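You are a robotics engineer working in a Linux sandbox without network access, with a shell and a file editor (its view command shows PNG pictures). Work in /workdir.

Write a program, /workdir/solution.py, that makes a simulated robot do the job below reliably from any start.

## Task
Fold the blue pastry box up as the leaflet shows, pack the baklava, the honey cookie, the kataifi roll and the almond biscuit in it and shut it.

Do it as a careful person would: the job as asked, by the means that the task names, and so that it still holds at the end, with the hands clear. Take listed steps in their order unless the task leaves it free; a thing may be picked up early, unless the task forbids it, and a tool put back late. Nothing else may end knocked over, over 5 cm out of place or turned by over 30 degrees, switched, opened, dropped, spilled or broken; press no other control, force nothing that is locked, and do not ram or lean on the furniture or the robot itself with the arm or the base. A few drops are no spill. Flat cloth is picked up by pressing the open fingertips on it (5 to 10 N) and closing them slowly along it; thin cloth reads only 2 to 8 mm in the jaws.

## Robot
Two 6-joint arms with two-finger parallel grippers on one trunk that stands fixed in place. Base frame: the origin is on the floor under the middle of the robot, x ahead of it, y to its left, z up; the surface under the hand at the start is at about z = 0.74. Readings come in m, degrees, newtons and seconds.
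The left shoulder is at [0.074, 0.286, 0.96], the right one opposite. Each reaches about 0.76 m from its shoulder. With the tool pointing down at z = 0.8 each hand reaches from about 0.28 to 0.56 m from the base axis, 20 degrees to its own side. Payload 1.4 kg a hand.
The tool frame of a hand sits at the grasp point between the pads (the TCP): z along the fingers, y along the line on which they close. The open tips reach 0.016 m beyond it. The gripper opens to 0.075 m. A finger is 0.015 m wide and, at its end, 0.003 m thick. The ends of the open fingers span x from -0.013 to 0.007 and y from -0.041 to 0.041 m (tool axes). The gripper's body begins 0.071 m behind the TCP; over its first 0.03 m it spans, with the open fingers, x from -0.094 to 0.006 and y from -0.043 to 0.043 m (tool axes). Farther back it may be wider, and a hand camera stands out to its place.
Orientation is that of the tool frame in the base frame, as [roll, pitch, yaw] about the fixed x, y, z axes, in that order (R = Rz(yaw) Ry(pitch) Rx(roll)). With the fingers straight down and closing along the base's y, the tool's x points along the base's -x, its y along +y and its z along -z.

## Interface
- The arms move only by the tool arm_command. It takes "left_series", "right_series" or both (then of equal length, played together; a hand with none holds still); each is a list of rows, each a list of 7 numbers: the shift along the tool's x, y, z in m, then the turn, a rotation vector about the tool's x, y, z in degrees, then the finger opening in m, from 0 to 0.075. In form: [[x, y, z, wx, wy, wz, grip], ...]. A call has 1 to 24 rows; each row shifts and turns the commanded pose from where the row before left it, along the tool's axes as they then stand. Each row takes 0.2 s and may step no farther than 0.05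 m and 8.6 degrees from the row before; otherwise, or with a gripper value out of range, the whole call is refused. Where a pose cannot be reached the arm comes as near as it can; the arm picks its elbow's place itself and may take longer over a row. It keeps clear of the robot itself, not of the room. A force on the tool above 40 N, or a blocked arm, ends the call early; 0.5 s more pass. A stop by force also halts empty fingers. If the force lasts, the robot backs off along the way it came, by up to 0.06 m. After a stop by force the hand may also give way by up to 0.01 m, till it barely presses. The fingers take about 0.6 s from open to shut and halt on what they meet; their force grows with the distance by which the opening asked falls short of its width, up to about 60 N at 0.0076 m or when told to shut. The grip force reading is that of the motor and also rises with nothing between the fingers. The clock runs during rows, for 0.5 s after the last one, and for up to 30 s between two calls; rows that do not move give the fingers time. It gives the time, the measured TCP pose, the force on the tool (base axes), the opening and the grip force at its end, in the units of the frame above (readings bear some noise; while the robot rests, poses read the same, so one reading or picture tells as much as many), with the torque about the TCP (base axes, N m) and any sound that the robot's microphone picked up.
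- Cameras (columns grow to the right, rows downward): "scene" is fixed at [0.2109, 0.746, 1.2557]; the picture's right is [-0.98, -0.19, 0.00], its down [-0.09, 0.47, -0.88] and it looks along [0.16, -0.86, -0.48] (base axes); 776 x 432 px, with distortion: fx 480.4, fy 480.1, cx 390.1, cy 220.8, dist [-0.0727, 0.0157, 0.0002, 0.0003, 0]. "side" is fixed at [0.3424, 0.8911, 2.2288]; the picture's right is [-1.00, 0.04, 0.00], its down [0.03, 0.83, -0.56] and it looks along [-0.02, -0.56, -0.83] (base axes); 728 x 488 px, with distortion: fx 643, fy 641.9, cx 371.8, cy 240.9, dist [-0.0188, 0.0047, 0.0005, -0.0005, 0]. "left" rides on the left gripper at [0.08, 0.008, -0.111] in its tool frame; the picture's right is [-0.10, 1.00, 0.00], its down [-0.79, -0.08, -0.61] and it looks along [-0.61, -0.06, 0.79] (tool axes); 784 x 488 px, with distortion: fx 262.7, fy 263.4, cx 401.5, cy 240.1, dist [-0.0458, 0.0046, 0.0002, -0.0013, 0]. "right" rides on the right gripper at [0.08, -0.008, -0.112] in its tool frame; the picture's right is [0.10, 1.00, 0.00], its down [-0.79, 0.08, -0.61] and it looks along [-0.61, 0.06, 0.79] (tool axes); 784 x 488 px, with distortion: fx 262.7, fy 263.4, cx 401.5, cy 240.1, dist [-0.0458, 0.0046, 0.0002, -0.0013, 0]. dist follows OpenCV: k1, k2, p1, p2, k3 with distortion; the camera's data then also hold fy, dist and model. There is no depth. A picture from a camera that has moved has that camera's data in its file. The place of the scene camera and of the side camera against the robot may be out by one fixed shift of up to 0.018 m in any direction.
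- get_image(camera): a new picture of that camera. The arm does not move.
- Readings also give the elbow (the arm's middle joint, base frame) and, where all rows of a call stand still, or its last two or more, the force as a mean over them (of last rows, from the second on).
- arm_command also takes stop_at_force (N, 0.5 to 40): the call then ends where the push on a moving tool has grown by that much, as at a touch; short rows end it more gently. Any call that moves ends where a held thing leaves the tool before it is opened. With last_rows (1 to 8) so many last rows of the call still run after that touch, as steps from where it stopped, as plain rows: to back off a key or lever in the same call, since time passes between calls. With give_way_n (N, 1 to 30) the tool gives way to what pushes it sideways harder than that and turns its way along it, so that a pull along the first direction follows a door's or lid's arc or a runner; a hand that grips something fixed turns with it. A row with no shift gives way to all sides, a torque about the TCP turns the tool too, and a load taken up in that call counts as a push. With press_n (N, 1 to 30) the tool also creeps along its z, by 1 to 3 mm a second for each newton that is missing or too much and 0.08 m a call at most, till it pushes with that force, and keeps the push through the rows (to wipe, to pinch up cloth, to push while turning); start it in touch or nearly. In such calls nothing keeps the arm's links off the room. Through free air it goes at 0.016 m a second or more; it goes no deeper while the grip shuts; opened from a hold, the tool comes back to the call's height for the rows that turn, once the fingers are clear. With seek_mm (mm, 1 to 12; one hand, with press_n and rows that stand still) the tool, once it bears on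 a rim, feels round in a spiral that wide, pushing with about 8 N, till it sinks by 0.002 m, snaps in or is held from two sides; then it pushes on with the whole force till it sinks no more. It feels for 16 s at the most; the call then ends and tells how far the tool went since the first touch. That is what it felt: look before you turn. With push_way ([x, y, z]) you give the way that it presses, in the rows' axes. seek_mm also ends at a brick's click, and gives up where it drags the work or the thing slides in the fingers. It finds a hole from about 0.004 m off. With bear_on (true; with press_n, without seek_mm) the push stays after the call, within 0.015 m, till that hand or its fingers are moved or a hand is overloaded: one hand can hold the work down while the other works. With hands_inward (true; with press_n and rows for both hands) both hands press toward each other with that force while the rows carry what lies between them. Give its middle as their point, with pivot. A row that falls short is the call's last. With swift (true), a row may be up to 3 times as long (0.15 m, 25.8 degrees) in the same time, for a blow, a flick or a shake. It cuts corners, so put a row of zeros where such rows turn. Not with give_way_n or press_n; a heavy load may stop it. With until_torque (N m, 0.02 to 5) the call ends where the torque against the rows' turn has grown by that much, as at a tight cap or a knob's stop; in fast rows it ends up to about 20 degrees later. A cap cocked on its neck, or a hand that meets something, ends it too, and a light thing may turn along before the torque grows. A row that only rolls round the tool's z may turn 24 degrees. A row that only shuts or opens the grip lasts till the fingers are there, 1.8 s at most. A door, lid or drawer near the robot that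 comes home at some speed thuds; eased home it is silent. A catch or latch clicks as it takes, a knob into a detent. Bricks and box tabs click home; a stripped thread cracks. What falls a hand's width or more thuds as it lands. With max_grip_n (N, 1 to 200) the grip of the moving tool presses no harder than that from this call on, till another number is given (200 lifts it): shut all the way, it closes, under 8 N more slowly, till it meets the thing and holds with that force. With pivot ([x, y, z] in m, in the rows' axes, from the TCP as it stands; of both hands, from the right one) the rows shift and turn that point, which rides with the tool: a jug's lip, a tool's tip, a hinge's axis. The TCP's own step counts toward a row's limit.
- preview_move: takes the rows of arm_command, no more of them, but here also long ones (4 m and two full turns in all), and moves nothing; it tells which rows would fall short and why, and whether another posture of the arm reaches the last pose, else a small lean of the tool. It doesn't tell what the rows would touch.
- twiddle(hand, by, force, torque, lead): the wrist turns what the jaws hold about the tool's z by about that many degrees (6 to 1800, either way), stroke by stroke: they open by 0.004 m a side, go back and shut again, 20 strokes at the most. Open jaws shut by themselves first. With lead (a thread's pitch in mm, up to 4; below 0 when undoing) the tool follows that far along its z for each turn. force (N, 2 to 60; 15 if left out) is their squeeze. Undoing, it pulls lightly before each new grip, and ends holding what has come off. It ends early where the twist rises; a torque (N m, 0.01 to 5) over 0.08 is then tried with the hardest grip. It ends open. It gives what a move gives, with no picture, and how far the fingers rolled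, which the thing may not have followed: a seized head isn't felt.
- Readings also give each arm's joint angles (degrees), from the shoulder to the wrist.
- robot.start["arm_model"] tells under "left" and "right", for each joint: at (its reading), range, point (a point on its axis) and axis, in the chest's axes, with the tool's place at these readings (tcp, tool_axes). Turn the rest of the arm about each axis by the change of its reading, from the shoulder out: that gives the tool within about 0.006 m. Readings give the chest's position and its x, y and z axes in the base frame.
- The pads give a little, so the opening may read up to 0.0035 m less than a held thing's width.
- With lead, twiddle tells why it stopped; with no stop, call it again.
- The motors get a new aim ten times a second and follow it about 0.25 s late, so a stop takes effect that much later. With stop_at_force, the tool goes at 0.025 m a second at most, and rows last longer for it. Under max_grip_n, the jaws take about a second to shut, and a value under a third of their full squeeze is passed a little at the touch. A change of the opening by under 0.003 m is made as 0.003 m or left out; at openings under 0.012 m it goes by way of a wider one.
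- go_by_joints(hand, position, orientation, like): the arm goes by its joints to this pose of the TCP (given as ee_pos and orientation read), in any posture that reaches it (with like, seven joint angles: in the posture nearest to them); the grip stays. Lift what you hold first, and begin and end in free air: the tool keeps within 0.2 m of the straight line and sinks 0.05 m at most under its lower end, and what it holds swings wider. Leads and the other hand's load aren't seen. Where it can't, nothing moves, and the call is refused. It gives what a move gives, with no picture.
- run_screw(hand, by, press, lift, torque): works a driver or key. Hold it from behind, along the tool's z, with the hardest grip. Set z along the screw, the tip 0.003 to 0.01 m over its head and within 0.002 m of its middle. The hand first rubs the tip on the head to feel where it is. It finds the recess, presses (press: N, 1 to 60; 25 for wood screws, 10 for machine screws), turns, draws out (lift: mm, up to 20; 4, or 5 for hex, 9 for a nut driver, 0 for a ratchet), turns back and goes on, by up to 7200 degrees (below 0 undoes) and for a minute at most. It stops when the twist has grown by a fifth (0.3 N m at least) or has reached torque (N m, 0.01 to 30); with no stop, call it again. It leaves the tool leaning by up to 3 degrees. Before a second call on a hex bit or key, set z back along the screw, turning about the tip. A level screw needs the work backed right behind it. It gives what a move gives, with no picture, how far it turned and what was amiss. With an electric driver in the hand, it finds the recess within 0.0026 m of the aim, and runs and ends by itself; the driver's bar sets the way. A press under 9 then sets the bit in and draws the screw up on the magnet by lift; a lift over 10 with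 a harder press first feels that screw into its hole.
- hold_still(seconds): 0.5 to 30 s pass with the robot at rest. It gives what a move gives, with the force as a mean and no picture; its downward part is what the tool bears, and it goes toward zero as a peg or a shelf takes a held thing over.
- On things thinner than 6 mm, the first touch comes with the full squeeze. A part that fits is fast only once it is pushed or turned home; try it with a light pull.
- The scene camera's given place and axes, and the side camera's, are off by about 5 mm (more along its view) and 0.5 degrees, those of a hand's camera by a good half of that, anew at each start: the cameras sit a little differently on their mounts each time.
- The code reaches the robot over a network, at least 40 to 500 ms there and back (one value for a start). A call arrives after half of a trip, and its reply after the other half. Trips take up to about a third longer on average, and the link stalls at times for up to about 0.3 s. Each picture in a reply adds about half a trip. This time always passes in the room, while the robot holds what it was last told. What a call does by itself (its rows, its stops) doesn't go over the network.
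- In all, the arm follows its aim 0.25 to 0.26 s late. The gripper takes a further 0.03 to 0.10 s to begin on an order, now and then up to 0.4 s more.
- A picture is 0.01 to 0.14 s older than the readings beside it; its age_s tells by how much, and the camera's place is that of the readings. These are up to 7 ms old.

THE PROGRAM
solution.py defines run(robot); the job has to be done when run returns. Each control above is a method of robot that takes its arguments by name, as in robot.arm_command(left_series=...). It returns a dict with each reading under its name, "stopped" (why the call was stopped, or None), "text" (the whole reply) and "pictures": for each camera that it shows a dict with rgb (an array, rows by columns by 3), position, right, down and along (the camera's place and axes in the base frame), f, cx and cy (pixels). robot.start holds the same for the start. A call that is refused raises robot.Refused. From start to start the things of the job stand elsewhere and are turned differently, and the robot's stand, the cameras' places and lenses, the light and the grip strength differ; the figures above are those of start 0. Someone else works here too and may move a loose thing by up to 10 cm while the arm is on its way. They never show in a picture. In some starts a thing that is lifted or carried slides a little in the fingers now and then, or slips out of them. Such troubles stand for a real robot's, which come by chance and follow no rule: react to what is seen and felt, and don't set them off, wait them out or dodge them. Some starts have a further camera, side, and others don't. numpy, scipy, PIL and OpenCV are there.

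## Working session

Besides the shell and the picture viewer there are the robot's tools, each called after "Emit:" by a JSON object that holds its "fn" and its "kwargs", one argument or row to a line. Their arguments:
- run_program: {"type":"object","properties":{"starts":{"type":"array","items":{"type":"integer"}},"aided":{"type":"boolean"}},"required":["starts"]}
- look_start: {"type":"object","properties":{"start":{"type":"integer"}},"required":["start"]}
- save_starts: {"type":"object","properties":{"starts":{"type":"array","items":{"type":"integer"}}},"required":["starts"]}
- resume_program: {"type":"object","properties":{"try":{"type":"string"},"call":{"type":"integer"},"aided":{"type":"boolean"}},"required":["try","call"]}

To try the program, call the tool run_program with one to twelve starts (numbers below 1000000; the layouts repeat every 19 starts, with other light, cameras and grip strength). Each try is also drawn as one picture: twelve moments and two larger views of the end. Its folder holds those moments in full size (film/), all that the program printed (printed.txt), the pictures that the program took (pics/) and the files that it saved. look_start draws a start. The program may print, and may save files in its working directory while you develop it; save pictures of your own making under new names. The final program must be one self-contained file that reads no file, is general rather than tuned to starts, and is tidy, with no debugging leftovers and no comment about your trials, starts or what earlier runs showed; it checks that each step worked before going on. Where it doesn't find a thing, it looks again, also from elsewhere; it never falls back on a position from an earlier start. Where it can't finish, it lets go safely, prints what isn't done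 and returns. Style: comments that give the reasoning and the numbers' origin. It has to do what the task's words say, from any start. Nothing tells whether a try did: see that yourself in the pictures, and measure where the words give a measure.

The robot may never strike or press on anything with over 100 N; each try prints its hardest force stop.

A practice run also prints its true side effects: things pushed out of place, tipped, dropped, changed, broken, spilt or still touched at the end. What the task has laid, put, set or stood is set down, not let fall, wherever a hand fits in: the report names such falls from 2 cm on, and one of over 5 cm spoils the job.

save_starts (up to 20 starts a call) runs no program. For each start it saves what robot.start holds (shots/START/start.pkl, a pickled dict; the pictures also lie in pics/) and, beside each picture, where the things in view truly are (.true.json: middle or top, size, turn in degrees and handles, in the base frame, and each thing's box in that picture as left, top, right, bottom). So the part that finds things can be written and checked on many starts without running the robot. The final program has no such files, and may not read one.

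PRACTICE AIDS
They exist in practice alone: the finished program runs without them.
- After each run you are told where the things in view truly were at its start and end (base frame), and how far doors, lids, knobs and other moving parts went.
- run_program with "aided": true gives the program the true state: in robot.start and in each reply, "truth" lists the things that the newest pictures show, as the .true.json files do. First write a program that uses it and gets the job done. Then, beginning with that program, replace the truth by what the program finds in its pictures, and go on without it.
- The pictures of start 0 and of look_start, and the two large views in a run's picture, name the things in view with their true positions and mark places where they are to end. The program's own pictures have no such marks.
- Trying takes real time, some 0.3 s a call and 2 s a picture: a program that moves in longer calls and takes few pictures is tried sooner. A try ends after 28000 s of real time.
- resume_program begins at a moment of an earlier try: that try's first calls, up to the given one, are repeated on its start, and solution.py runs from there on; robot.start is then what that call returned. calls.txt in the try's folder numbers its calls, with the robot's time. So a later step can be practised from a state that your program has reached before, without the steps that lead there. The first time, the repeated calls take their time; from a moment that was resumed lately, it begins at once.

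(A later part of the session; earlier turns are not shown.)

```bash
cd /workdir/dev && cat prim.py && cat e24.py
```

```text
def hold(d,k,u,v,N=13,ypr=(90,40,0),g=0,top=0.03):
    H=lambda z,F=0,n=1: d.way(k,(u,v,z),ypr,g,0,(0,0,-F),n=n)
    return [H(top),H(0.010),H(0.002,n=2),H(0.002,N)]
def unhold(d,k,up=0.03): return [d.here(k),d.here(k,(0,0,up))]
class Flap:
    """a flap seen along its hinge: o the hinge point, out the flat flap's direction, yaw the hand's, sg the outer finger"""
    def __init__(s,d,k,o,out,length,g=0.04):
        s.d,s.k,s.o,s.out,s.L,s.g=d,k,np.array([*o,0.0008]),np.array([*out,0.]),length,g
        s.yaw,s.sg=(0,-1) if out[0] else (90,1)
    def at(s,a,r,roll,pitch=5,fr=0,fn=0,g=None,n=1,dz=0,ang=None):
        c,sn=cs(a); e=s.out*c+[0,0,sn]
        return s.d.way(s.k,s.o+r*e+[0,0,dz],(s.yaw,pitch,-s.sg*roll),s.g if g is None else g,s.sg,-fr*e-[0,0,fn],n=n,ang=ang)
    def plant(s,pitch=5):
        P=lambda z,fn=0,n=1: s.at(0,s.L+0.003,5,pitch,0,fn,n=n,dz=z-0.0008)
        return [P(0.025),P(0.007),P(0,n=2),P(0,4)]
    def pick(s,pitch=5,push=6,bite=5):
        r=s.L-0.002; P=lambda a,fr,fn=0,n=1: s.at(a,r,5,pitch,fr,fn,n=n,dz=-0.0008)
        return [P(0,push,3,4),P(0,bite,1.5),P(0,bite),P(6,bite),P(16,bite),P(26,bite),P(34,bite),P(38,1)]
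    def under(s,pitch=5,roll=30,top=50):
        L=s.L
        return [s.at(36,L+0.008,8,pitch),s.at(20,L+0.013,20,pitch),s.at(3,L+0.01,roll,pitch),s.at(2,L+0.002,roll,pitch),s.at(3,L-0.005,roll,pitch)]+[s.at(a,L-0.009,roll,pitch,1) for a in steps(-2,top,11)]
def ear_way(d,k,sv,th,ph,pitch,g,a=0.030,b=0.022,sg=-1,F=(0,0,0),n=1):
    c,s=cs(th); nn=np.array([0,sv*c,s]); m=np.array([0,-sv*s,c]); c,s=cs(ph); e=np.array([c,0,0])+s*m; o=np.array([s,0,0])-c*m
    c,s=cs(th-sv*pitch); z=-e*c-nn*s; R=np.array([np.cross(-o,z),-o,z]).T
    pre=('r' if k>0 else 'l')+('be' if sv>0 else 'fe')
    return d.way(k,np.array([0.0983,sv*0.0535,0.0008])+b*nn+a*e+0.0008*o*(-sg),R,g,sg,F,off=(-0.002,0,0.007),n=n,ang={'bw' if sv>0 else 'fw':th,pre:ph})
def back_wall_0(d):
    f=Flap(d,1,(0.0983,0.078),(1,0),0.049)
    d.move(-1,[d.way(-1,(0.12,0.0,0.12),(90,40,0))]+hold(d,-1,0.05,-0.002),1,[d.way(1,(0.16,0.073,0.1),(0,5,5),0.04,-1)]+f.plant(),tag='plant')
    d.move(1,f.pick()+f.under(top=58),tag='under')
def back_wall_1(d,t0=0,t1=50,rest=24,G=0.0006,b=0.028,a=0.026,p0=-6,ph=60):
    def E(th,ph=ph,g=G,n=1,**k): return ear_way(d,1,1,th,ph,p0+th-t0,g,**{'a':a,'b':b}|k,n=n)
    d.move(1,[E(t0,g=0.04),E(t0,g=0.012,n=3),E(t0,n=2)],tag='pinch')
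    d.move(1,[E(th) for th in steps(t0,t1,8)],tag='raise'); d.snap('scene'); d.wait(2)
    d.move(1,[E(th) for th in steps(t1,rest,8)]+[E(rest,45,0.04,n=3)],tag='ease'); d.ang.update(bw=rest,rbe=30)
def wall_pt(sv,th,u,b,t=0):
    """point on a long wall at angle th: b up the wall, t off its mid-plane to the inside"""
    c,s=cs(th); return np.array([u,sv*(0.0535+b*c-t*s),0.0008+b*s+t*c])
def face(yaw,roll,pitch):
    """the fingers' flat faces rolled about the level line they contain, then the hand leant within that plane"""
    return T0(yaw,0,roll)@rot('y',-pitch)
def seesaw(d,th=41,tilt=16,u=0.058):
    P=lambda a,t=0.001,n=1: d.way(-1,wall_pt(1,a,0.05,0.04,t),(90,38,-8),n=n)
    Fr=lambda v,z,n=1,F=0: d.way(1,(u,v,z),face(90,-45,35),0.075,1,F=(0,F,F),n=n)
    d.move(-1,unhold(d,-1,0.04)+[P(th,0.025),P(th,0.006)],1,[d.way(1,(0.15,0.0,0.10),(45,25,10),0.05),d.way(1,(0.10,-0.10,0.07),(90,25,-20),0.075,1),Fr(-0.112,0.03),Fr(-0.112,0.004)],tag='over')
    d.move(-1,[P(a) for a in steps(th,th-tilt,4)],tag='tilt')
    d.move(1,[Fr(-0.078,0.003,4)],tag='in')
    d.move(-1,[P(a) for a in steps(th-tilt,th+4,7)]+[P(th,0.012),d.way(-1,(0.055,0.015,0.02),(90,35,0))],tag='down')
    d.move(-1,[d.way(-1,(0.055,0.015,0.002),(90,35,0),n=4),d.way(-1,(0.055,0.015,0.002),(90,35,0),F=(0,0,-20))],1,[d.here(1,n=2),Fr(-0.078,0.003,4,0.8)],tag='hold'); d.snap('scene')
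def front_over(d,u=0.058,peak=153,hold=6,k=0.075):
    def P(a,f=1,r=None):
        r=r or np.interp(a,[0,45,100],[0.025,0.032,0.036]); th=max(a,24+0.47*a); c,s=cs(max(a,45))
        F=f*(0.02+k*np.radians(th))/max(r,np.interp(a,[35,50],[0.048,0.03]))
        return d.way(1,wall_pt(-1,a,u,r,-0.001),face(90,np.interp(a,[50,100,170],[-45,-25,-15]),35),np.interp(a,[90,150],[0.075,0.03]),1,F=np.array([0,s,c])*F,ang={'fw':th})
    where(d); d.move(1,[P(a) for a in steps(8,120,9)],tag='up'); where(d)
    d.move(1,[P(a) for a in steps(120,peak,8)],tag='over'); d.wait(hold); d.show('right')
    d.move(1,[P(a,max(0,a-100)/(peak-100)) for a in steps(peak,65,14)],tag='back')
def front_ear(d,k,hold=4,a=0.037,z=0.010,p0=-55,peak=173):
    def P(ph,f=1,dz=0,n=1):
        c,s=cs(ph); o=np.array([s,-c,0]); p=np.array([0.0983+a*c+np.interp(ph,[-55,0],[0.018,0]),-0.0535+a*s,z+dz])+o*np.interp(ph,[0,90,180],[0.005,0.004,0.005])
        ypr=[np.interp(ph,[-55,0,30,60,90,120,150,175],x) for x in((45,15,0,-10,0,15,25,30),(28,31,33,28,15,2,-5,-10),(5,25,28,30,30,30,30,30))]
        return d.way(k,p,ypr,F=-o*f*(0.2+max(ph,0)/100),n=n,ang={'rl'[k<0]+'fe':max(ph,0)})
    d.move(k,[P(p0,0,0.06),P(p0,0)]+[P(ph) for ph in steps(p0,45,13)],tag='ear')
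    d.move(k,[P(ph) for ph in steps(45,110,13)],tag='ear')
    d.move(k,[P(ph) for ph in steps(110,peak,13)],tag='ear'); d.wait(hold); d.show(SIDE[k])
    d.move(k,[P(ph,max(0,ph-100)/75) for ph in steps(peak,75,15)]+[P(75,0,0.065)],tag='back'); d.ang['rl'[k<0]+'fe']=95
def back_ear(d,k,th=37,p0=30,hold=4,peak=174,g=0.04):
    def P(ph,f=1,a=None,t=None,b=None,dz=0,n=1):
        a=a or 0.037; b=b or np.interp(ph,[0,60],[0.027,0.012]); t=np.interp(ph,[0,60,100],[0.009,0.004,0.002]) if t is None else t
        c,s=cs(th); w=np.array([0,c,s]); m=np.array([0,-s,c]); c,s=cs(ph); e=np.array([c,0,0])+s*m; o=np.array([s,0,0])-c*m
        p=np.array([0.0983,0.0535,0.0008])+b*w+a*e+t*o+[0,0,dz]; p[2]=max(p[2],0.003)
        return d.way(k,p,(0,20,np.interp(ph,[60,120],[30,15])),g,-1,F=-o*f*(0.2+ph/100),n=n,ang={'rl'[k<0]+'be':max(ph,p0)})
    d.move(k,[P(p0,0,0.062,dz=0.05),P(p0-5,0,0.062,dz=0.008),P(p0-5,0,0.06,n=2),P(p0-5,0,0.04,n=3)]+[P(ph) for ph in steps(p0-5,90,12)],tag='ear')
    d.move(k,[P(ph) for ph in steps(90,peak,12)],tag='ear'); d.wait(hold); d.show(SIDE[k])
    d.move(k,[P(ph,max(0,ph-100)/75) for ph in steps(peak,70,15)]+[P(70,0,dz=0.05)],tag='back'); d.ang['rl'[k<0]+'be']=95
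def swap(d,k):
    """hand k takes over holding the floor, the other lets go"""
    d.move(k,[d.way(k,(0.10,0.0,0.09),(90,33,0))]+hold(d,k,0.06,0.004,13,(90,35,0),top=0.07),tag='hold')
    d.move(-k,unhold(d,-k,0.07)+[d.way(-k,(0.11,-0.05,0.10),(70,30,-10))],tag='swap')
def straddle(d,k,g=0.045,v=0.011,N=12,top=None):
    S=lambda z,F=0,n=1: d.way(k,(0.0983,v,z),(0,40,0),g,0,(0,0,-F),n=n)
    return [S(0.075),S(0.01),S(0.002,n=2),S(0.002,N)] if top is None else [S(0.002,N,n=top)]
def raise_back(d,k,t0,t1,p0,G=0.0006,a=0.022,b=0.028,top=0.04):
    def E(th,g=G,n=1,up=0): return ear_way(d,k,1,th,90,p0+th-t0,g,a=a,b=b,sg=0,n=n)
    w=E(t0,0.04); d.move(k,[w.but(p=w.p+[0,0,top]),E(t0,0.04,2),E(t0,0.012,3),E(t0,n=2)],tag='pinch')
    d.move(k,[E(th) for th in steps(t0,t1,7)],tag='raise')
    return E
def nudge(d,k,to=96,u=0.06):
    P=lambda a,dz=0,F=0,n=1: d.way(k,wall_pt(-1,a,u,0.04,-0.004)+[0,0,dz],(90,30,-20),F=(0,F,0),n=n)
    d.move(k,[P(55,0.05),P(55),P(to,0,0.5,5),P(to,0,0.5)],tag='nudge'); d.move(k,[P(70,n=2),P(70,0.05)],tag='off')
def end_pt(be,ps,r,t=0):
    """point r along the inner wall, t off its outer face, with the outer wall at be and the two top creases bent by ps in all"""
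    D=lambda a:np.array([cs(a)[0],0,cs(a)[1]])
    return np.array([0.1005,0,0.0008])+0.0503*D(be)+0.0048*D(be+ps/2)+r*D(be+ps)+(t+0.0008)*D(be+ps-90)
def end_ang(k,be,ps): p='rl'[k<0]; return {p+'ow':be,p+'wt':ps/2,p+'iw':ps/2}
def end_curl(d,k,v=-0.012):
    f=Flap(d,k,(0.1556,v),(1,0),0.0485)
    d.move(k,[d.way(k,(0.207,v,0.09),(0,10,5),0.04,-1)]+f.plant(8),tag='plant')
    d.move(k,f.pick(8)[:3]+[f.at(a,0.0465,roll,p,5,dz=-0.001) for a,roll,p in((5,5,8),(13,9,9),(21,15,11),(27,21,13))],tag='pick')
    U=lambda u,z,F,n=1: d.way(k,(u,v,z),(0,18,30),0.04,-1,F=(-F,0,0),n=n)
    d.move(k,[U(0.196,0.020,3),U(0.190,0.012,2.5,3)],tag='under')
    def P(be,ps,r=0.036,t=0.002,f=1):
        a=be+ps; c,s=cs(a+90); return d.way(k,end_pt(be,ps,r,t)+[0,v,0],(0,np.interp(a,[0,80],[20,30]),30),0.04,-1,F=np.array([c,0,s])*f,ang=end_ang(k,be,ps))
    d.move(k,[P(5,28,t=0.009),P(14,30,t=0.005),P(24,32),P(35,34)],tag='curl')
    d.move(k,[P(be,36) for be in steps(35,90,11)]+[P(90,48,0.033),P(90,62,0.03)],tag='curl'); d.wait(1)
    d.move(k,[P(80,40,f=0),P(60,30,f=0),P(40,22,f=0)],tag='ease')
def end_shut(d,k,v=-0.006,p=33):
    def S(be,ps,r,roll,F=1.5,t=0.002,n=1,g=None):
        I=end_pt(be,ps,r,t); c,s=cs(be); nn=np.array([s,0,-c]); c,s=cs(roll); y=np.array([c,0,-s])
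        g=g or (0.0012-(I-[0.1005,0,0.0008])@nn)/(y@nn); c,s=cs(be+ps+90)
        return d.way(k,I+[0,v,0],face(0,roll,p),g,1,F=(F*c*(c<0),0,F*s),n=n,ang=end_ang(k,be,ps))
    d.move(k,[d.way(k,(0.178,v,0.088),face(0,30,p),0.04,-1),d.way(k,(0.165,v,0.105),face(0,30,p),0.02,1),d.way(k,(0.185,v,0.10),face(0,35,p),0.01,1),S(46,18,0.034,38,0,0.016,g=0.01)],tag='out')
    d.move(k,[S(52,20,0.032,38,0,g=0.02),S(70,28,0.031,38,0.5,g=0.04,n=2),S(88,38,0.03,38,0.5,g=0.055,n=2),S(90,60,0.03,36,1,g=0.058,n=2),S(90,80,0.031,34,1.5,g=0.052,n=2)],tag='stand')
    d.move(k,[S(90,98,0.034,27,2),S(90,115,0.037,15,2),S(90,135,0.040,3,2),S(90,152,0.042,0,t=0.001,F=0.5,n=2),S(90,162,0.042,0,t=0.001,F=0)],tag='over')
    C=lambda g,z=0.011,F=0,n=1: d.way(k,(0.0981,v,z),(0,p,0),g,F=(0,0,-F),n=n)
    d.move(k,[C(0.008),C(0),C(0,n=2)],tag='shut')
    d.move(k,[C(0,n=2),C(0,0.008,6,3),C(0,0.002,10,4)],tag='click',max_grip_n=6)
    d.ang.update(end_ang(k,90,180))
def end_hold(d,k,v=-0.006,p=33):
    C=lambda u,g,z,F=0,n=1: d.way(k,(u,v,z),face(0,-3,p),g,1,F=(0,0,-F),n=n)
    return [d.here(k,g=0.016,n=2),C(0.088,0.02,0.018,n=2),C(0.048,0.065,0.018,n=3),C(0.048,0.065,0.009),C(0.048,0.065,0.002,n=2),C(0.048,0.065,0.002,16)]
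def leave_clamp(d,k): return [d.here(k,F=(0,0,-2),g=0.02),d.here(k,g=0.035,n=2),d.here(k,(0,-0.02,0.06)),d.way(k,(0.16,-0.01,0.09),(0,25,5),0.04,-1)]
EU=np.array([1.,0,0]); LIDH=np.array([0,0.0535,0.0507])
def lid_axes(la): c,s=cs(la); return np.array([0,-s,c]),np.array([0,-c,-s])
def wing_way(d,k,la,ph,g,r=0.027,sl=0.062,p=48,n=1):
    es,en=lid_axes(la); c,s=cs(ph); ew=EU*c+en*s; eo=EU*s-en*c; c,s=cs(p); z=-ew*s-es*c
    return d.way(k,LIDH+0.0925*EU+sl*es+r*ew,np.array([np.cross(-eo,z),-eo,z]).T,g,0,off=(-0.002,0,0.007),n=n,ang={'l':la,'rl'[k<0]+'lw':ph})
def wing_turn(d,k,la=0,peak=106):
    E=lambda ph,g=0.0006,**a: wing_way(d,k,la,ph,g,**a)
    d.move(k,[E(0,0.04,r=0.075,sl=0.08),E(0,0.04),E(0,0.012,n=3),E(0,n=2)],tag='pinch')
    d.move(k,[E(ph) for ph in steps(0,peak,8)],tag='turn'); d.wait(1)
    d.move(k,[E(ph) for ph in steps(peak,65,8)]+[E(65,0.03,n=3),E(65,0.03,r=0.065,sl=0.07)],tag='ease')
def wing_pinch(d,k,la=0,sl=0.055,p=50):
    es,en=lid_axes(la)
    def P(a,nn,back,ph,F=0,n=1):
        return d.way(k,LIDH+(0.0925+a)*EU+sl*es+nn*en,face(90,-la,p),nn+back,1,F=-EU*F,off=(-0.002,0,0.015),n=n,ang={'rl'[k<0]+'lw':ph})
    d.move(k,[P(0.06,0.035,0.015,60),P(0.035,0.025,0.018,60),P(0.012,0.025,0.016,65),P(0,0.025,0.012,90,1),P(-0.013,0.025,0.007,118,1),P(-0.022,0.022,0.003,135,0.5),P(-0.027,0.012,0.002,155,n=2),P(-0.028,0.004,0.001,172,n=2)],tag='press'); d.wait(2); d.show(SIDE[k])
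    d.move(k,[P(-0.024,0.022,0.006,135,n=2),P(-0.01,0.028,0.012,110),P(0.03,0.028,0.016,95)],tag='off')
def front_hold(d,k,u=0.047,N=14):
    C=lambda z,g,F=0,n=1: d.way(k,(u,-0.0535,z),(90,35,0),g,0,(0,0,-F),n=n)
    return [C(0.075,0.03),C(0.01,0.03),C(0.002,0.03,n=2),C(0.002,0.03,N)]
def tuck_way(d,k,la,ta,g,u=0.03,r=0.024,p=22,n=1):
    es,en=lid_axes(la)
    return d.way(k,LIDH+u*EU+0.1045*es+r*lid_axes(la+ta)[0],face(90,-la-ta,p),g,0,off=(-0.002,0,0.007),n=n,ang={'l':la,'tf':ta})
def tuck_turn(d,k,la=0,back=-65,lean=50):
    E=lambda la,ta,g=0.0006,**a: tuck_way(d,k,la,ta,g,**a)
    d.move(k,[E(la,10,0.05,r=0.07),E(la,10,0.05),E(la,10,0.012,n=3),E(la,10,n=2)],tag='pinch')
    d.move(k,[E(la+(back-la)*t,10+(lean-back-10)*t) for t in steps(0,1,0.1)],tag='turn'); d.wait(2)
    d.move(k,[E(back+28*t,lean-back-50*t) for t in steps(0,1,0.2)]+[E(back+28,lean-back-50,0.04,n=3),E(back+28,lean-back-50,0.04,r=0.07)],tag='ease')
PAD=(-0.002,0,0.007)
def lean(yaw,pitch,roll=0): return tool(yaw,0,roll)@rot('y',-pitch)
def feasible(d,h,ws):
    a=d.arm[h]; q=a.qd; m=99
    for w in d.path(h,ws):
        q,e=a.true_ik(w.tcp(),w.R,q)
        if e>1e-3: return -99
        m=min(m,a.kin.margin(q).min())
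    return m
def pack(d,k,name,u):
    h=SIDE[k]; t=d.truth[name]; c=np.r_[t['centre'][:2],0.763]; by=np.degrees(np.arctan2(d.box[1][1,1],d.box[1][0,1])); best=None
    P=lambda p,R,g,n=1: (lambda w:(setattr(w,'n',n),w)[1])(W(p,R,g,off=PAD))
    for p in(35,42):
        for yaw in (t['yaw']-by+90)%180-90+by+np.array([0,180,-180]):
            R=lean(yaw,p); over=d.way(k,(0.13,0,0.10),(0,p,0),0.055,off=PAD)
            mid=P((c+[0,0,0.07]+over.p)/2,lean((yaw+by)/2,p),0.055)
            ws=[over,mid,P(c+[0,0,0.06],R,0.055),P(c+[0,0,0.012],R,0.055),P(c,R,0.055,2)]; m=feasible(d,h,ws)-(p-35)
            if best is None or m>best[0]: best=(m,p,ws)
    m,p,ws=best; d.say('plan',name,m,p)
    d.move(k,ws,tag='reach',max_grip_n=4); d.move(k,[d.here(k,g=0),d.here(k,g=0,n=2)],tag='grip')
    roll=-5*(u>0.04); G=lambda z,g=0,n=1,F=0: d.way(k,(u,0.002,z),face(0,roll,p),g,off=PAD,n=n,F=(0,0,-F))
    d.move(k,[w.but(g=0) for w in ws[-2::-1]]+[G(0.09),G(0.03),G(0.0195,n=3)],tag='carry'); wd=d.last[h+'_gripper_width']
    d.move(k,[G(0.0195,wd+0.007),G(0.0195,wd+0.007,2),G(0.05,wd+0.007,3),G(0.10,wd+0.007)],tag='drop',max_grip_n=200)
    d.snap('side'); t=d.truth[name]; d.say(name,np.round(d.box[1].T@(t['centre']-d.box[0])*1e3),t['yaw']-by,t.get('tilt'))
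def body(d):
    d.restore('068','w3')
    d.move(1,[d.way(1,(0.14,0.02,0.19),(70,35,-10),0.05),d.way(1,(0.20,0.0,0.12),(0,35,0),0.05)],tag='up')
    d.move(-1,[d.here(-1),d.here(-1,(0,0,0.08)),d.way(-1,(0.15,-0.04,0.11),(45,35,0),0.05),d.way(-1,(0.2,0,0.12),(0,35,0),0.05)],tag='leave'); where(d)
    pack(d,-1,'baklava',0.0615); pack(d,-1,'honey cookie',0.0205); d.move(-1,[d.way(-1,(0.2,0,0.12),(0,35,0),0.05)],tag='away')
    pack(d,1,'almond biscuit',0.0615); pack(d,1,'kataifi roll',0.0205); d.keep('p4')
```

```bash
cd /workdir/dev && cat geo.py dry2.py cal0.py cal1.py fit0.py vis0.py mkcal.py pics.py zoom.py; ls ../runs/069_start18 ../runs/069_start18/film; tail -20 ../runs/069_start18/log.txt
```

```text
from core1 import *
from scipy.spatial import ConvexHull
class Cvx:
    def __init__(s,V,name,d=0.004):
        V=np.array(V,float); h=ConvexHull(V); s.V=V; s.name=name; s.tri=h.simplices; s.eq=h.equations
        E=np.unique(np.round(h.equations,6),axis=0); s.N=E[:,:3]; s.D=E[:,3]; P=[V]
        for t in h.simplices:
            for i in range(3):
                a,b=V[t[i]],V[t[(i+1)%3]]; n=int(np.linalg.norm(b-a)/d)
                if n>1: P.append(a+(b-a)*(np.arange(1,n)/n)[:,None])
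        P=np.vstack(P); s.P=P[np.unique(np.round(P/d*2),axis=0,return_index=True)[1]]; s.c=V.mean(0); s.r=np.linalg.norm(V-s.c,axis=1).max()
    def sd(s,P): return (P@s.N.T+s.D).max(1)
def cbox(a,b): return [[x,y,z] for x in(a[0],b[0]) for y in (a[1],b[1]) for z in (a[2],b[2])]
def ccyl(a,b,r,n=10):
    a=np.array(a,float);b=np.array(b,float);d=(b-a)/np.linalg.norm(b-a);u=np.cross(d,[0.3,0.9,0.1]);u/=np.linalg.norm(u);v=np.cross(d,u)
    return [c+r*(np.cos(t)*u+np.sin(t)*v) for c in(a,b) for t in np.arange(n)*2*np.pi/n]
SEC=[(0.016,-0.003,0.006,0.0028),(0.0,-0.018,0.007,0.005),(-0.02,-0.037,0.008,0.009),(-0.04,-0.06,0.008,0.018),(-0.053,-0.093,0.008,0.024),(-0.068,-0.093,0.008,0.024)]
FING={sg:[Cvx([[x,sg*y,z] for z,x0,x1,t in SEC[i:i+2] for x in(x0,x1) for y in(0,t)],'finger%d_%d'%(sg,i),0.002 if i<2 else 0.004) for i in range(5)] for sg in(-1,1)}
BODY=[Cvx(cbox((-0.093,-0.046,-0.089),(0.008,0.046,-0.062)),'body',0.006),Cvx(ccyl((-0.044,0,-0.089),(-0.044,0,-0.215),0.031),'motor',0.01),Cvx(cbox((-0.096,-0.015,-0.11),(-0.07,0.015,-0.089)),'lump',0.008),
      Cvx(cbox((-0.015,-0.012,-0.13),(0.08,0.012,-0.119)),'stalk',0.008),Cvx(cbox((0.07,-0.022,-0.14),(0.107,0.022,-0.103)),'cam',0.006)]
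def hand(p,R,g):
    return [(c,p+R@[0,sg*g/2,0],R) for sg in(-1,1) for c in FING[sg]]+[(c,p,R) for c in BODY]
def handw(w): return hand(w.tcp(),w.R,w.g)
def armgeo(a,q):
    p,R,P,A=a.kin.fk(q,True); pt,Rt=a.true_fk(q); P=P+(pt-p); I=np.eye(3); z=np.zeros(3)
    w=pt+Rt@[-0.044,0,-0.19]
    return [(Cvx(ccyl(P[1],P[2],0.04,6),'upper',0.02),z,I),(Cvx(ccyl(P[2],P[3],0.04,6),'fore',0.02),z,I),(Cvx(ccyl(P[3],P[4],0.036,6),'l4',0.02),z,I),(Cvx(ccyl(P[4],w,0.036,6),'l5',0.02),z,I)]
def dist(A,B):
    best=(0.05,'','')
    for a,pa,Ra in A:
        for b,pb,Rb in B:
            if np.linalg.norm(pa+Ra@a.c-pb-Rb@b.c)-a.r-b.r>best[0]: continue
            d=min(b.sd((pa+a.P@Ra.T-pb)@Rb).min(),a.sd((pb+b.P@Rb.T-pa)@Ra).min())
            if d<best[0]: best=(d,a.name,b.name)
    return best
def low(A,skip='finger'): return min(((p+c.V@R.T)[:,2].min(),c.name) for c,p,R in A if not (skip and c.name.startswith(skip)))
# panels: name -> parent, hinge point, axis, polygon (flat coordinates)
def mk_panels():
    P={'floor':(None,(0,0),(1,0),[(-.1005,-.0535),(.1005,-.0535),(.1005,.0535),(-.1005,.0535)]),
       'fw':('floor',(0,-.0535),(-1,0),[(-.0983,-.0535),(.0983,-.0535),(.0983,-.1031),(-.0983,-.1031)]),
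       'bw':('floor',(0,.0535),(1,0),[(-.0983,.0535),(.0983,.0535),(.0983,.1034),(-.0983,.1034)]),
       'l':('bw',(0,.1034),(1,0),[(-.0925,.1034),(.0925,.1034),(.0925,.2079),(-.0925,.2079)]),
       'tf':('l',(0,.2079),(1,0),[(s*u,v) for s in(1,-1) for u,v in[(.088,.2079),(.0876,.2348),(.082,.2458),(.0709,.2522)]])}
    for n,s in(('r',1),('l',-1)):
        m=lambda L:[(s*u,v) for u,v in L]; ax=(0,-s)
        P[n+'ow']=('floor',(s*.1005,0),ax,m([(.1005,-.054),(.1508,-.054),(.1508,.054),(.1005,.054)]))
        P[n+'wt']=(n+'ow',(s*.1508,0),ax,m([(.1508,-.052),(.1556,-.052),(.1556,.052),(.1508,.052)]))
        P[n+'iw']=(n+'wt',(s*.1556,0),ax,m([(.1556,-.0513),(.2041,-.048),(.2041,.048),(.1556,.0513)]))
        ear=[(.0983,.0555),(.1473,.058),(.1473,.086),(.1223,.1002),(.0983,.1016)]
        P[n+'fe']=('fw',(s*.0983,0),ax,m([(u,-v) for u,v in ear])); P[n+'be']=('bw',(s*.0983,0),ax,m(ear))
        P[n+'lw']=('l',(s*.0925,0),ax,m([(.0925,.1055),(.1008,.1073),(.1115,.1148),(.1212,.1268),(.1339,.1509),(.1337,.1888),(.0925,.2034)]))
    return P
PAN=mk_panels(); PC={k:Cvx([[u,v,z] for u,v in x[3] for z in(-0.0008,0.0008)],k) for k,x in PAN.items()}
def panel_frames(ang,box):
    F={}
    for k,(par,o,ax,_) in PAN.items():
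        if par is None: F[k]=(box[0]+[0,0,0.0008],box[1]); continue
        p,R=F[par]; o=np.r_[o,0]; Rl=rodr(np.radians(ang.get(k,0))*np.r_[ax,0.]); F[k]=(p+R@(o-Rl@o),R@Rl)
    return F
def boxgeo(ang,box,only=None): return [(PC[k],p,R) for k,(p,R) in panel_frames(ang,box).items() if only is None or k in only]
def render(items,eye,at,size=(500,420),span=0.5):
    eye=np.array(eye,float); z=-eye/np.linalg.norm(eye); x=np.cross(z,[1e-3,0,1]); x/=np.linalg.norm(x); y=np.cross(z,x); C=np.array([x,y,z]); sc=size[0]/span
    im=np.full((size[1],size[0],3),255,np.uint8); Z=np.full((size[1],size[0]),9.); XX,YY=np.meshgrid(np.arange(size[0]),np.arange(size[1]))
    for col,A in items:
        for c,p,R in A:
            V=(p+c.V@R.T-at)@C.T*sc+[size[0]/2,size[1]/2,0]
            for t,e in zip(c.tri,c.eq):
                n=C@R@e[:3]
                if n[2]>-1e-3: continue
                m=np.zeros(im.shape[:2],np.uint8); cv2.fillConvexPoly(m,np.round(V[t,:2]).astype(np.int32),1); j,i=np.nonzero(m)
                d=np.clip(V[t[0],2]-((i-V[t[0],0])*n[0]+(j-V[t[0],1])*n[1])/n[2],V[t,2].min(),V[t,2].max())/sc; k=d<Z[j,i]
                Z[j[k],i[k]]=d[k]; im[j[k],i[k]]=np.array(col)*(0.45+0.55*abs(n@[0.35,0.55,0.76]))
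    return im
if __name__=='__main__':
    box=(np.array([0.408,-0.043,0.74]),rot('z',-97)); B=lambda *x:box[0]+box[1]@x; T=lambda *x:box[1]@rot('z',90)@tool(*x)
    for ul,pl,ur,pr in((-0.025,40,0.028,30),(-0.05,40,0.028,30),(-0.04,42,0.028,40),(-0.06,40,0.028,30)):
        L=handw(W(B(ul,0.02,0.005),T(-90,pl),0.055)); 
        print(ul,pl,ur,pr,[dist(L,handw(W(B(ur,v,z),T(90,pr,r),0.075,1))) for v,z,r in((-0.108,0.003,-4),(-0.05,0.04,0),(-0.016,0.004,0))],low(L))
    Rr=handw(W(B(0.028,-0.108,0.003),T(90,30,-4),0.075,1))
    it=[((255,160,90),boxgeo({'fw':30,'riw':50,'l':30,'rlw':60,'lfe':60},box)),((90,200,90),L),((120,120,230),Rr)]
    cv2.imwrite('../v/a.png',np.hstack([render(it,e,B(0,0,0.05)) for e in((-1,0.3,0.6),(0,-1,0.4),(0,0,1))]))
"""dry run of ../solution.py on a robot that follows its commands exactly"""
import sys,os,json,importlib.util
from geo import *
class Fake:
    def __init__(s,n):
        s.start=pickle.load(open('/workdir/shots/%d/start.pkl'%n,'rb')); s.start['truth']=json.load(open('/workdir/shots/%d/pics/000_side.true.json'%n))['things']; s.st=dict(s.start)
    def arm_command(s,**k): return s.st|{'text':'','stopped':None}
    def get_image(s,camera): return s.st|{'pictures':{}}
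    def hold_still(s,seconds): TT[0]+=seconds; return s.st
TT=[0]
spec=importlib.util.spec_from_file_location('sol','/workdir/solution.py'); m=importlib.util.module_from_spec(spec); spec.loader.exec_module(m)
os.makedirs('/tmp/dry',exist_ok=True); os.chdir('/tmp/dry')
if hasattr(m,'where'): m.where=lambda d,*a:None
orig=m.Rig1.play; I=np.eye(3); Z=np.zeros(3)
SLAB=[(Cvx(cbox((-0.1,-0.45,0.7),(0.152,0.45,0.85)),'slab',0.02),Z,I)]
def dishes(box): return [(DISH[k],box[0],box[1]) for k in(0,1)]
DISH=[Cvx(cbox((k*0.225,-0.15,0),(k*0.45,0.2,0.034)),'dish',0.03) for k in(1,-1)]
SHOW=sys.argv[1].split(',') if len(sys.argv)>1 else []; IM=[]
def play(s,paths,tag='',**k):
    w={h:s.arm[h].w for h in HANDS}; n=max(map(len,paths.values())); q={h:s.arm[h].qd for h in HANDS}; TT[0]+=n*0.2+0.7
    res={}; ang=dict(s.ang)
    def note(key,v,lim):
        if v[0]<lim: res[key]=min(res.get(key,(9,)),(*v,i))
    for i in range(n):
        for h in paths:
            w[h]=paths[h][min(i,len(paths[h])-1)]; ang.update(getattr(w[h],'ang',None) or {}); q[h]=s.arm[h].true_ik(w[h].tcp(),w[h].R,q[h])[0]
        if i%2 and i<n-1: continue
        G={h:handw(w[h])+armgeo(s.arm[h],q[h]) for h in HANDS}; note('hands',dist(*G.values()),0.03); BG=boxgeo(ang,s.box)
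        for h in HANDS:
            lo=low(G[h]); note('low'+h[0],(lo[0]-0.74,lo[1]),0.012)
            if h in paths: note('slab'+h[0],dist([g for g in G[h] if g[0].name not in('cam','upper','stalk')],SLAB),0.028); note('slabcam'+h[0],dist([g for g in G[h] if g[0].name=='cam'],SLAB),0.006); note('marg'+h[0],(s.arm[h].kin.margin(q[h]).min()/1e3,),0.006)
            note('dish'+h[0],dist(G[h],dishes(s.box)),0.006)
            for b in BG: note(h[0]+':'+b[0].name,dist([g for g in G[h] if not g[0].name.endswith('_0')],[b]),0.002)
    s.ang=ang
    if tag in SHOW: IM.append(np.hstack([render([((255,160,90),BG),((90,200,90),G['left']),((120,120,230),G['right'])],s.box[1]@e,s.B(0,0,0.07),(420,340),0.5) for e in((0.3,-1,0.5),(1,0,0.05),(0,-0.01,1))]))
    try: orig(s,paths,tag=tag,**k)
    finally:
        if any(np.linalg.norm(a.w.F)>2 for a in s.arm.values()): note('cmd',dist(*[hand(*a.cmd,a.w.g)+armgeo(a,a.kin.ik(*a.cmd,a.qd)[0]) for a in s.arm.values()]),0.035)
        if res and not getattr(m,'QUIET',0): print(tag,'(%d):'%n,*['%s %.0f %s;'%(k,v[0]*1e3,' '.join(str(x) for x in v[1:] if x!=k.split(':')[-1]).replace('finger','f')) for k,v in res.items()])
m.Rig1.play=play
m.DRY=True; m.run(Fake(18)); os.system('grep UNREACH log.txt'); print('dry run over, %.0f s'%TT[0])
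if IM: cv2.imwrite('/workdir/v/a.png',np.vstack(IM))
from fit0 import *
HALF=[(0.011, -0.1031), (0.096, -0.1031), None, (0.1, -0.1016), (0.1223, -0.1001), (0.1474, -0.0858), (0.1473, -0.058), None, (0.155, -0.0512), (0.2041, -0.048), (0.2041, 0.0485), (0.155, 0.0515), None, (0.1472, 0.058), (0.1474, 0.0862), (0.1224, 0.1004), (0.105, 0.1015), None, (0.1008, 0.1073), (0.1115, 0.1148), (0.1212, 0.1268), (0.1303, 0.1424), (0.1339, 0.1509), (0.1337, 0.1888), (0.0923, 0.2034), None, (0.088, 0.21), (0.0876, 0.2348), (0.082, 0.2458), (0.0709, 0.2522), (0.0, 0.2523)]
P,N,I=outline_pts(HALF,0.003)
if __name__=='__main__':
  D=[]
  for run in ['003_start18','003_start5']:
    prev=None
    for tag,h,r,l in pickle.load(open(f'../runs/{run}/log.pkl','rb')):
      if tag=='move':
          cmd=l; pl=prev; prev=r; continue
      pc=r['pictures'][h]; b,Rb=boxpose(r['truth'])
      pose=(Rb.T@(pc['position']-b),Rb.T@camR(pc))
      p2,ok,res,cov=fit(pc,pose,P,N,prior=(0.02,0.1))
      if ok.sum()<180 or np.median(abs(res))>0.3: continue
      t,R=b+Rb@p2[0],Rb@p2[1]
      pm=np.array(l[h+'_ee_pos']);Rm=Rot.from_euler('xyz',l[h+'_orientation'],degrees=True).as_matrix()
      Rd=R@camR(pc).T; pt=t+Rd@(pm-pc['position'])
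      D.append(dict(run=run,h=h,q=np.array(l[h+'_joint angles'])[J6],t=t,R=R,pm=pm,Rm=Rm,cmd=cmd,ct=pc['position'],cR=camR(pc),qprev=np.array((pl or l)[h+'_joint angles'])[J6],F=l[h+'_contact_force'],T=l[h+'_ft_torque']))
      if run=='003_start18': print(h[0],D[-1]['q'],'dp',np.round((pt-pm)*1e3,1),'dR',np.round(np.degrees(rvec(Rd)),1),'tool dp',np.round(Rm.T@(pt-pm)*1e3,1),np.round(Rm.T@np.degrees(rvec(Rd)),1))
  pickle.dump(D,open('cal.pkl','wb'))
from kin import *
from scipy.optimize import least_squares
D=pickle.load(open('cal.pkl','rb'))
st=pickle.load(open('../shots/0/start.pkl','rb'))
K={h:Kin(st,h) for h in ('left','right')}
def grav(k,q):
    p,R,P,A=k.fk(q,True)
    coms=[(P[1]+P[2])/2,(P[2]+P[3])/2,(P[3]+P[4])/2,P[5],p+R@[-0.04,0,-0.1]]; m=[1.24,0.85,0.46,0.35,0.55]
    tau=np.zeros(6)
    for j in range(1,6):
        for i in range(j-1,5): tau[j]+=A[j]@np.cross(coms[i]-P[j],[0,0,-9.81*m[i]])
    return tau
for d in D:
    k=K[d['h']]; q=np.radians(d['q']); d['tau']=grav(k,q)
    qc,_=k.ik(*d['cmd'],q); d['lag']=qc-q
    p,R,P,A=k.fk(q,True); c=d['ct']
    Jm=np.vstack([np.cross(A,c-P).T,A.T]); d['J']=Jm
    d['e']=np.r_[d['t']-c,rvec(d['R']@d['cR'].T)]
    # all-link twists
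    cols=[]
    Rl=np.eye(3); frames=[(np.eye(3),P[0])]
    for i in range(6):
        Rl=Rl@rodr(k.ax[i]*(q[i]-k.q0[i])); frames.append((Rl,P[min(i+1,5)] if i<5 else c))
    frames[-1]=(d['cR'],c)
    d['L']=[np.block([[F,np.cross(F.T,c-o).T],[np.zeros((3,3)),F]]) for F,o in frames]
def design(d,parts):
    M=[];S=[]
    if 'off' in parts: M.append(d['J']);S+=[0.05]*6
    if 'grav' in parts: M.append(d['J']*d['tau']);S+=[0.02]*6
    if 'sgn' in parts: M.append(d['J']*np.tanh(d['tau']/0.05));S+=[0.02]*6
    if 'scale' in parts: M.append(d['J']*(np.radians(d['q'])-np.radians([40,45,80,45,90,0])));S+=[0.03]*6
    if 'lag' in parts: M.append(d['J']*d['lag']);S+=[1]*6
    if 'dir' in parts: M.append(d['J']*np.sign(d['q']-d['qprev']));S+=[0.01]*6
    if 'base' in parts: M.append(d['L'][0]);S+=[0.01]*3+[0.03]*3
    if 'cam' in parts: M.append(d['L'][6]);S+=[0.01]*3+[0.03]*3
    if 'links' in parts:
        for i in range(1,6): M.append(d['L'][i]);S+=[0.005]*3+[0.03]*3
    return np.hstack(M),np.array(S)
w=np.array([1/0.0005]*3+[1/0.003]*3)
if __name__=='__main__':
 for parts in [['off','cam'],['off','cam','base'],['off','cam','grav'],['off','cam','base','grav'],['off','cam','base','grav','dir'],['off','cam','base','grav','scale'],['off','cam','base','links'],['off','cam','base','links','grav'],['off','cam','base','links','grav','dir','scale']]:
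  print(parts)
  for run in ['003_start18','003_start5']:
    for h in ('right','left'):
        G=[d for d in D if d['run']==run and d['h']==h]
        A=[design(d,parts)[0]*w[:,None] for d in G]; S=design(G[0],parts)[1]; E=[d['e']*w for d in G]
        def solve(idx):
            a=np.vstack([A[i] for i in idx]);e=np.concatenate([E[i] for i in idx])
            return np.linalg.solve(a.T@a+np.diag(1/S**2),a.T@e)
        loo=np.array([(E[i]-A[i]@solve([j for j in range(len(G)) if j!=i]))/w for i in range(len(G))])
        x=solve(range(len(G)))
        print('   ',run[-2:],h[0],len(G),'loo mm',np.round(loo[:,:3].std(0)*1e3,1),'deg',np.round(np.degrees(loo[:,3:].std(0)),2), np.round(x*1e3).astype(int) if len(x)<=30 and 'base' in parts and 'grav' in parts else '')
from vis0 import *
HALF=[(0.011,-0.103),(0.098,-0.103),(0.098,-0.1015),(0.122,-0.1015),(0.1445,-0.088),(0.1445,-0.058),None,(0.1465,-0.0535),(0.153,-0.0535),None,(0.155,-0.051),(0.2045,-0.050),(0.2045,0.05),(0.155,0.051),None,(0.1445,0.058),(0.1445,0.088),(0.122,0.1015),(0.105,0.1015),None,(0.1,0.112),(0.118,0.13),(0.129,0.16),(0.129,0.195),(0.0925,0.203),None,(0.09,0.208),(0.09,0.24),(0.078,0.252),(0,0.252)]
def outline_pts(half,step=0.004):
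    P=[];N=[];I=[]
    for i,(a,b) in enumerate(zip(half[:-1],half[1:])):
        if a is None or b is None: continue
        a=np.array(a);b=np.array(b);L=np.linalg.norm(b-a)
        if L<0.003: continue
        n=max(1,int(L/step)); d=(b-a)/L
        for t in (np.arange(n)+0.5)/n:
            for s in (1,-1):
                p=a+(b-a)*t; P.append([s*p[0],p[1],0.0015]);N.append([s*d[1],-d[0],0]);I.append(i)
    return np.array(P),np.array(N),np.array(I)
def blueness(rgb):
    f=cv2.GaussianBlur(rgb.astype(np.float32),(0,0),0.7)
    return np.dstack([(f[...,2]-f[...,0])/(f.sum(-1)+30),f[...,0]-f[...,2]])
def fit(pc,pose,P,N,ranges=(40,30,20,12,8,5,4,3,3),prior=(0.01,0.06)):
    B=blueness(pc['rgb']); t,R=pose; t0,R0=pose
    for rg in ranges:
        uv=proj(pc,P,(t,R)); T=np.cross([0,0,1.],N)
        tu=proj(pc,P+T*1e-3,(t,R))-uv; n=np.c_[tu[:,1],-tu[:,0]]; n/=np.linalg.norm(n,axis=1)[:,None]+1e-12
        n*=np.sign(((proj(pc,P+N*1e-3,(t,R))-uv)*n).sum(1))[:,None]
        s=np.arange(-rg-3,rg+3.01,0.5)
        S=sample(B,uv[:,None]+n[:,None]*s[None,:,None])
        g=S[:,7:-5,1]-S[:,5:-7,1]
        good=(S[:,:-12,0]>0.03)&(S[:,12:,0]<-0.12)
        g=np.where(good,g,0); g=np.nan_to_num(g)*(1-0.3*abs(s[6:-6])/rg)
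        k=g.argmax(1); ok=(g.max(1)>8)&(((P-t)@R)[:,2]>0.03)
        # sub-pixel: half level crossing of R-B
        d=np.zeros(len(P))
        for i in np.nonzero(ok)[0]:
            w=S[i,k[i]:k[i]+13,1]; m=(w[:2].mean()+w[-2:].mean())/2
            d[i]=s[k[i]]-0.25+0.5*np.clip((w[-2:].mean()-w)/(w[-2:].mean()-w[:2].mean()),0,1).sum()
        tgt=uv+n*d[:,None]; ok&=np.isfinite(d)
        for it in range(4):
            def res(x):
                return ((proj(pc,P[ok],(t+x[:3],rodr(x[3:])@R))-tgt[ok])*n[ok]).sum(1)
            r=res(np.zeros(6)); Jm=np.array([(res(e*1e-5)-r)/1e-5 for e in np.eye(6)]).T
            sc=max(0.5,rg/5); w=1/(1+(r/sc)**2)/sc**2/4
            W=np.diag([1/prior[0]**2]*3+[1/prior[1]**2]*3)
            x=-np.linalg.solve(Jm.T@(Jm*w[:,None])+W,Jm.T@(w*r)+W@np.r_[t-t0,rvec(R@R0.T)])
            t=t+x[:3];R=rodr(x[3:])@R
    cov=np.linalg.inv(Jm.T@(Jm*w[:,None])+W)
    return (t,R),ok,r,cov
if __name__=='__main__':
    import sys
    P,N,I=outline_pts(HALF); ims=[];out=[]
    for run in ['003_start18','003_start5']:
      for tag,h,r,l in [x for x in pickle.load(open(f'../runs/{run}/log.pkl','rb')) if x[0]=='cal']:
        pc=r['pictures'][h]; b,Rb=boxpose(r['truth'])
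        pose=(Rb.T@(pc['position']-b),Rb.T@camR(pc))
        p2,ok,res,cov=fit(pc,pose,P,N)
        if ok.sum()>130 and np.median(abs(res))<1.0:
            im=rectify(pc,p2,-0.22,0.22,-0.12,0.27,0.00025).astype(np.float32)
            m=(im.max(-1)>60)&(np.ptp(im,axis=-1)>20)
            m=cv2.erode(m.astype(np.uint8),np.ones((1,1)))
            bad=cv2.dilate(cv2.morphologyEx(1-m,cv2.MORPH_OPEN,np.ones((15,15))),np.ones((15,15)))
            ims.append((im*(1-bad[...,None]),1-bad))
            if len(ims)==1: A=ims[0][0];Wt=ims[0][1].astype(float)
            else: A=A+ims[-1][0];Wt=Wt+ims[-1][1]; ims[-1]=0
    print(len(ims))
    A=(A+A[:,::-1])/(Wt+Wt[:,::-1]+1e-6)[...,None]
    np.save('mean.npy',A)
    im=A.clip(0,255).astype(np.uint8).copy()
    for u in np.arange(0,0.22,0.01): cv2.line(im,(int((u+0.22)/0.00025),0),(int((u+0.22)/0.00025),2000),(255,255,0) if round(u*100)%5==0 else (120,120,120))
    for v in np.arange(-0.12,0.27,0.01): cv2.line(im,(0,int((0.27-v)/0.00025)),(2000,int((0.27-v)/0.00025)),(255,255,0) if round(v*100)%5==0 else (120,120,120))
    for p in P: cv2.circle(im,(int((p[0]+0.22)/0.00025),int((0.27-p[1])/0.00025)),2,(255,0,0),-1)
    cv2.imwrite('../v/a.png',im[:,840:,::-1])
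from kin import *
def camR(pc):
    u,_,v=np.linalg.svd(np.array([pc['right'],pc['down'],pc['along']]).T); return u@v
def proj_c(pc,X):
    z=np.maximum(X[...,2],1e-4); x=X[...,0]/z; y=X[...,1]/z
    k1,k2,p1,p2,k3=pc['dist']; r2=np.minimum(x*x+y*y,4.5); f=1+r2*(k1+r2*(k2+r2*k3))
    xd=x*f+2*p1*x*y+p2*(r2+2*x*x); yd=y*f+p1*(r2+2*y*y)+2*p2*x*y
    return np.stack([pc['f']*xd+pc['cx'],pc['fy']*yd+pc['cy']],-1)
def proj(pc,P,pose=None):
    t,R=pose or (pc['position'],camR(pc))
    return proj_c(pc,(P-t)@R)
def rectify(pc,pose,x0,x1,y0,y1,res,z=0.0015,img=None):
    xs=np.arange(x0,x1,res); ys=np.arange(y1,y0,-res)
    X,Y=np.meshgrid(xs,ys); uv=proj(pc,np.stack([X,Y,X*0+z],-1),pose).astype(np.float32)
    return cv2.remap(pc['rgb'] if img is None else img,uv[...,0],uv[...,1],cv2.INTER_CUBIC)
def boxpose(truth):
    b=[t for t in truth if t['name']=='blue pastry box'][0]
    return np.r_[b['centre'][:2],0.74],rot('z',b['yaw'])
def sample(img,uv):
    uv=uv.astype(np.float32); sh=uv.shape[:-1]
    o=cv2.remap(img,uv[...,0].reshape(sh[0],-1),uv[...,1].reshape(sh[0],-1),cv2.INTER_LINEAR,borderMode=cv2.BORDER_CONSTANT,borderValue=np.nan)
    return o.reshape(sh+img.shape[2:])
# dev only: calibration of a start from a calibration run, with the true blank pose
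from cal1 import *
from core0 import *
out={}
for h in ('left','right'):
    G=[d for d in D if d['run']=='003_start18' and d['h']==h]
    a=Arm(st,h); a.kin=K[h]
    def res(x):
        a.par=x; o=[x/PRIOR]
        for d in G:
            q=np.radians(d['q']); p,R=a.true_fk(q,np.sign(d['q']-d['qprev'])); pn,Rn=a.kin.fk(q)
            t,Rc=a.camera(p,R)
            o.append(np.r_[t-d['t'],rvec(Rc@d['R'].T)]*w)
        return np.concatenate(o)
    r=least_squares(res,np.zeros(len(PRIOR)),loss='soft_l1',f_scale=2); out[h]=r.x
    print(h,np.round(r.x*1e3,1),(r.fun[len(PRIOR):].reshape(-1,6)/w).std(0))
pickle.dump(out,open('par18.pkl','wb'))
from sheet import *
a=sys.argv; L=pickle.load(open(sorted(glob.glob('/workdir/runs/%s*'%a[1]))[-1]+'/log.pkl','rb'))
cams=a[4].split(',') if len(a)>4 else ['left','right','scene','side']
ims=[]
for i,x in enumerate(L):
    if x[0]!="move" and x[1] in cams and 'pictures' in x[2] and x[1] in x[2]['pictures']:
        im=x[2]['pictures'][x[1]]['rgb'].copy()
        if x[1] in('left','right'): im=im[:380,100:700].copy()
        im=(255*(im/255.)**0.7).astype(np.uint8)
        cv2.putText(im,'%d %s %s'%(i,x[1],x[0]),(5,22),0,0.7,(255,255,0),2); ims.append(im)
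if len(a)>5: ims=eval('ims[%s]'%a[5])
cv2.imwrite('/workdir/v/a.png',sheet(ims,int(a[2]),float(a[3]))[...,::-1])
from sheet import *
a=sys.argv; L=pickle.load(open(sorted(glob.glob('/workdir/runs/%s*'%a[1]))[-1]+'/log.pkl','rb'))
x0,y0,x1,y1=map(int,a[4].split(',')); cams=a[5].split(',')
ims=[]
for i,x in enumerate(L):
    if x[0]!='move' and x[1] in cams:
        im=x[2]['pictures'][x[1]]['rgb'][y0:y1,x0:x1]; im=cv2.resize((255*(im/255.)**0.7).astype(np.uint8),None,fx=float(a[3]),fy=float(a[3]),interpolation=cv2.INTER_CUBIC)
        cv2.putText(im,'%d %s'%(i,x[0]),(5,18),0,0.55,(255,255,0),2); ims.append(im)
if len(a)>6: ims=eval('ims[%s]'%a[6])
cv2.imwrite('/workdir/v/a.png',sheet(ims,int(a[2]),1)[...,::-1])
../runs/069_start18:
calls.txt
ck_p4.pkl
film
film.png
log.pkl
log.txt
pics
printed.txt
solution.py

../runs/069_start18/film:
00_218s.png
01_230s.png
02_242s.png
03_242s.png
04_256s.png
05_271s.png
06_286s.png
07_302s.png
08_319s.png
09_319s.png
10_337s.png
11_338s.png
148 carry l [-22   2  18] e [-1  0 -2] F [1 1 1] w32/5 
149 drop l [-21   2  95] e [ 0  0 -5] F [-1 -1 -1] w39/0 
150 snap side  
honey cookie [-23.   2.  16.] -0.18691573813227524 0
151 away l [-201    2  120] e [-1  2  0] F [2 3 0] w50/0 
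plan almond biscuit 45.1678739415108 35
152 reach r [281 118  23] e [0 0 0] F [1 0 1] w55/0 
153 grip r [279 118  21] e [-1  0 -2] F [-1  0  0] w32/7 
154 carry r [62  0 18] e [ 0 -2 -2] F [ 0 -1  2] w32/7 
155 drop r [ 62   2 100] e [1 0 0] F [ 1  1 -1] w38/0  box(0.406 -0.041 0.741 y-88 t0)
156 snap side  
almond biscuit [63.  2. 16.] -0.18691573813227524 0
plan kataifi roll 46.1531534211788 35
157 reach r [355 121  24] e [-1  1  1] F [0 0 2] w55/0 
158 grip r [355 119  21] e [-1 -1 -2] F [1 1 0] w37/0 
159 carry r [22  4 26] e [1 2 6] F [ 2 -3  6] w26/7 
160 drop r [23  3 98] e [ 2  1 -2] F [ 0 -1 -3] w33/0 
161 snap side  
kataifi roll [23.  6. 16.] 1.8130842618677248 0
KEEP p4 161
```

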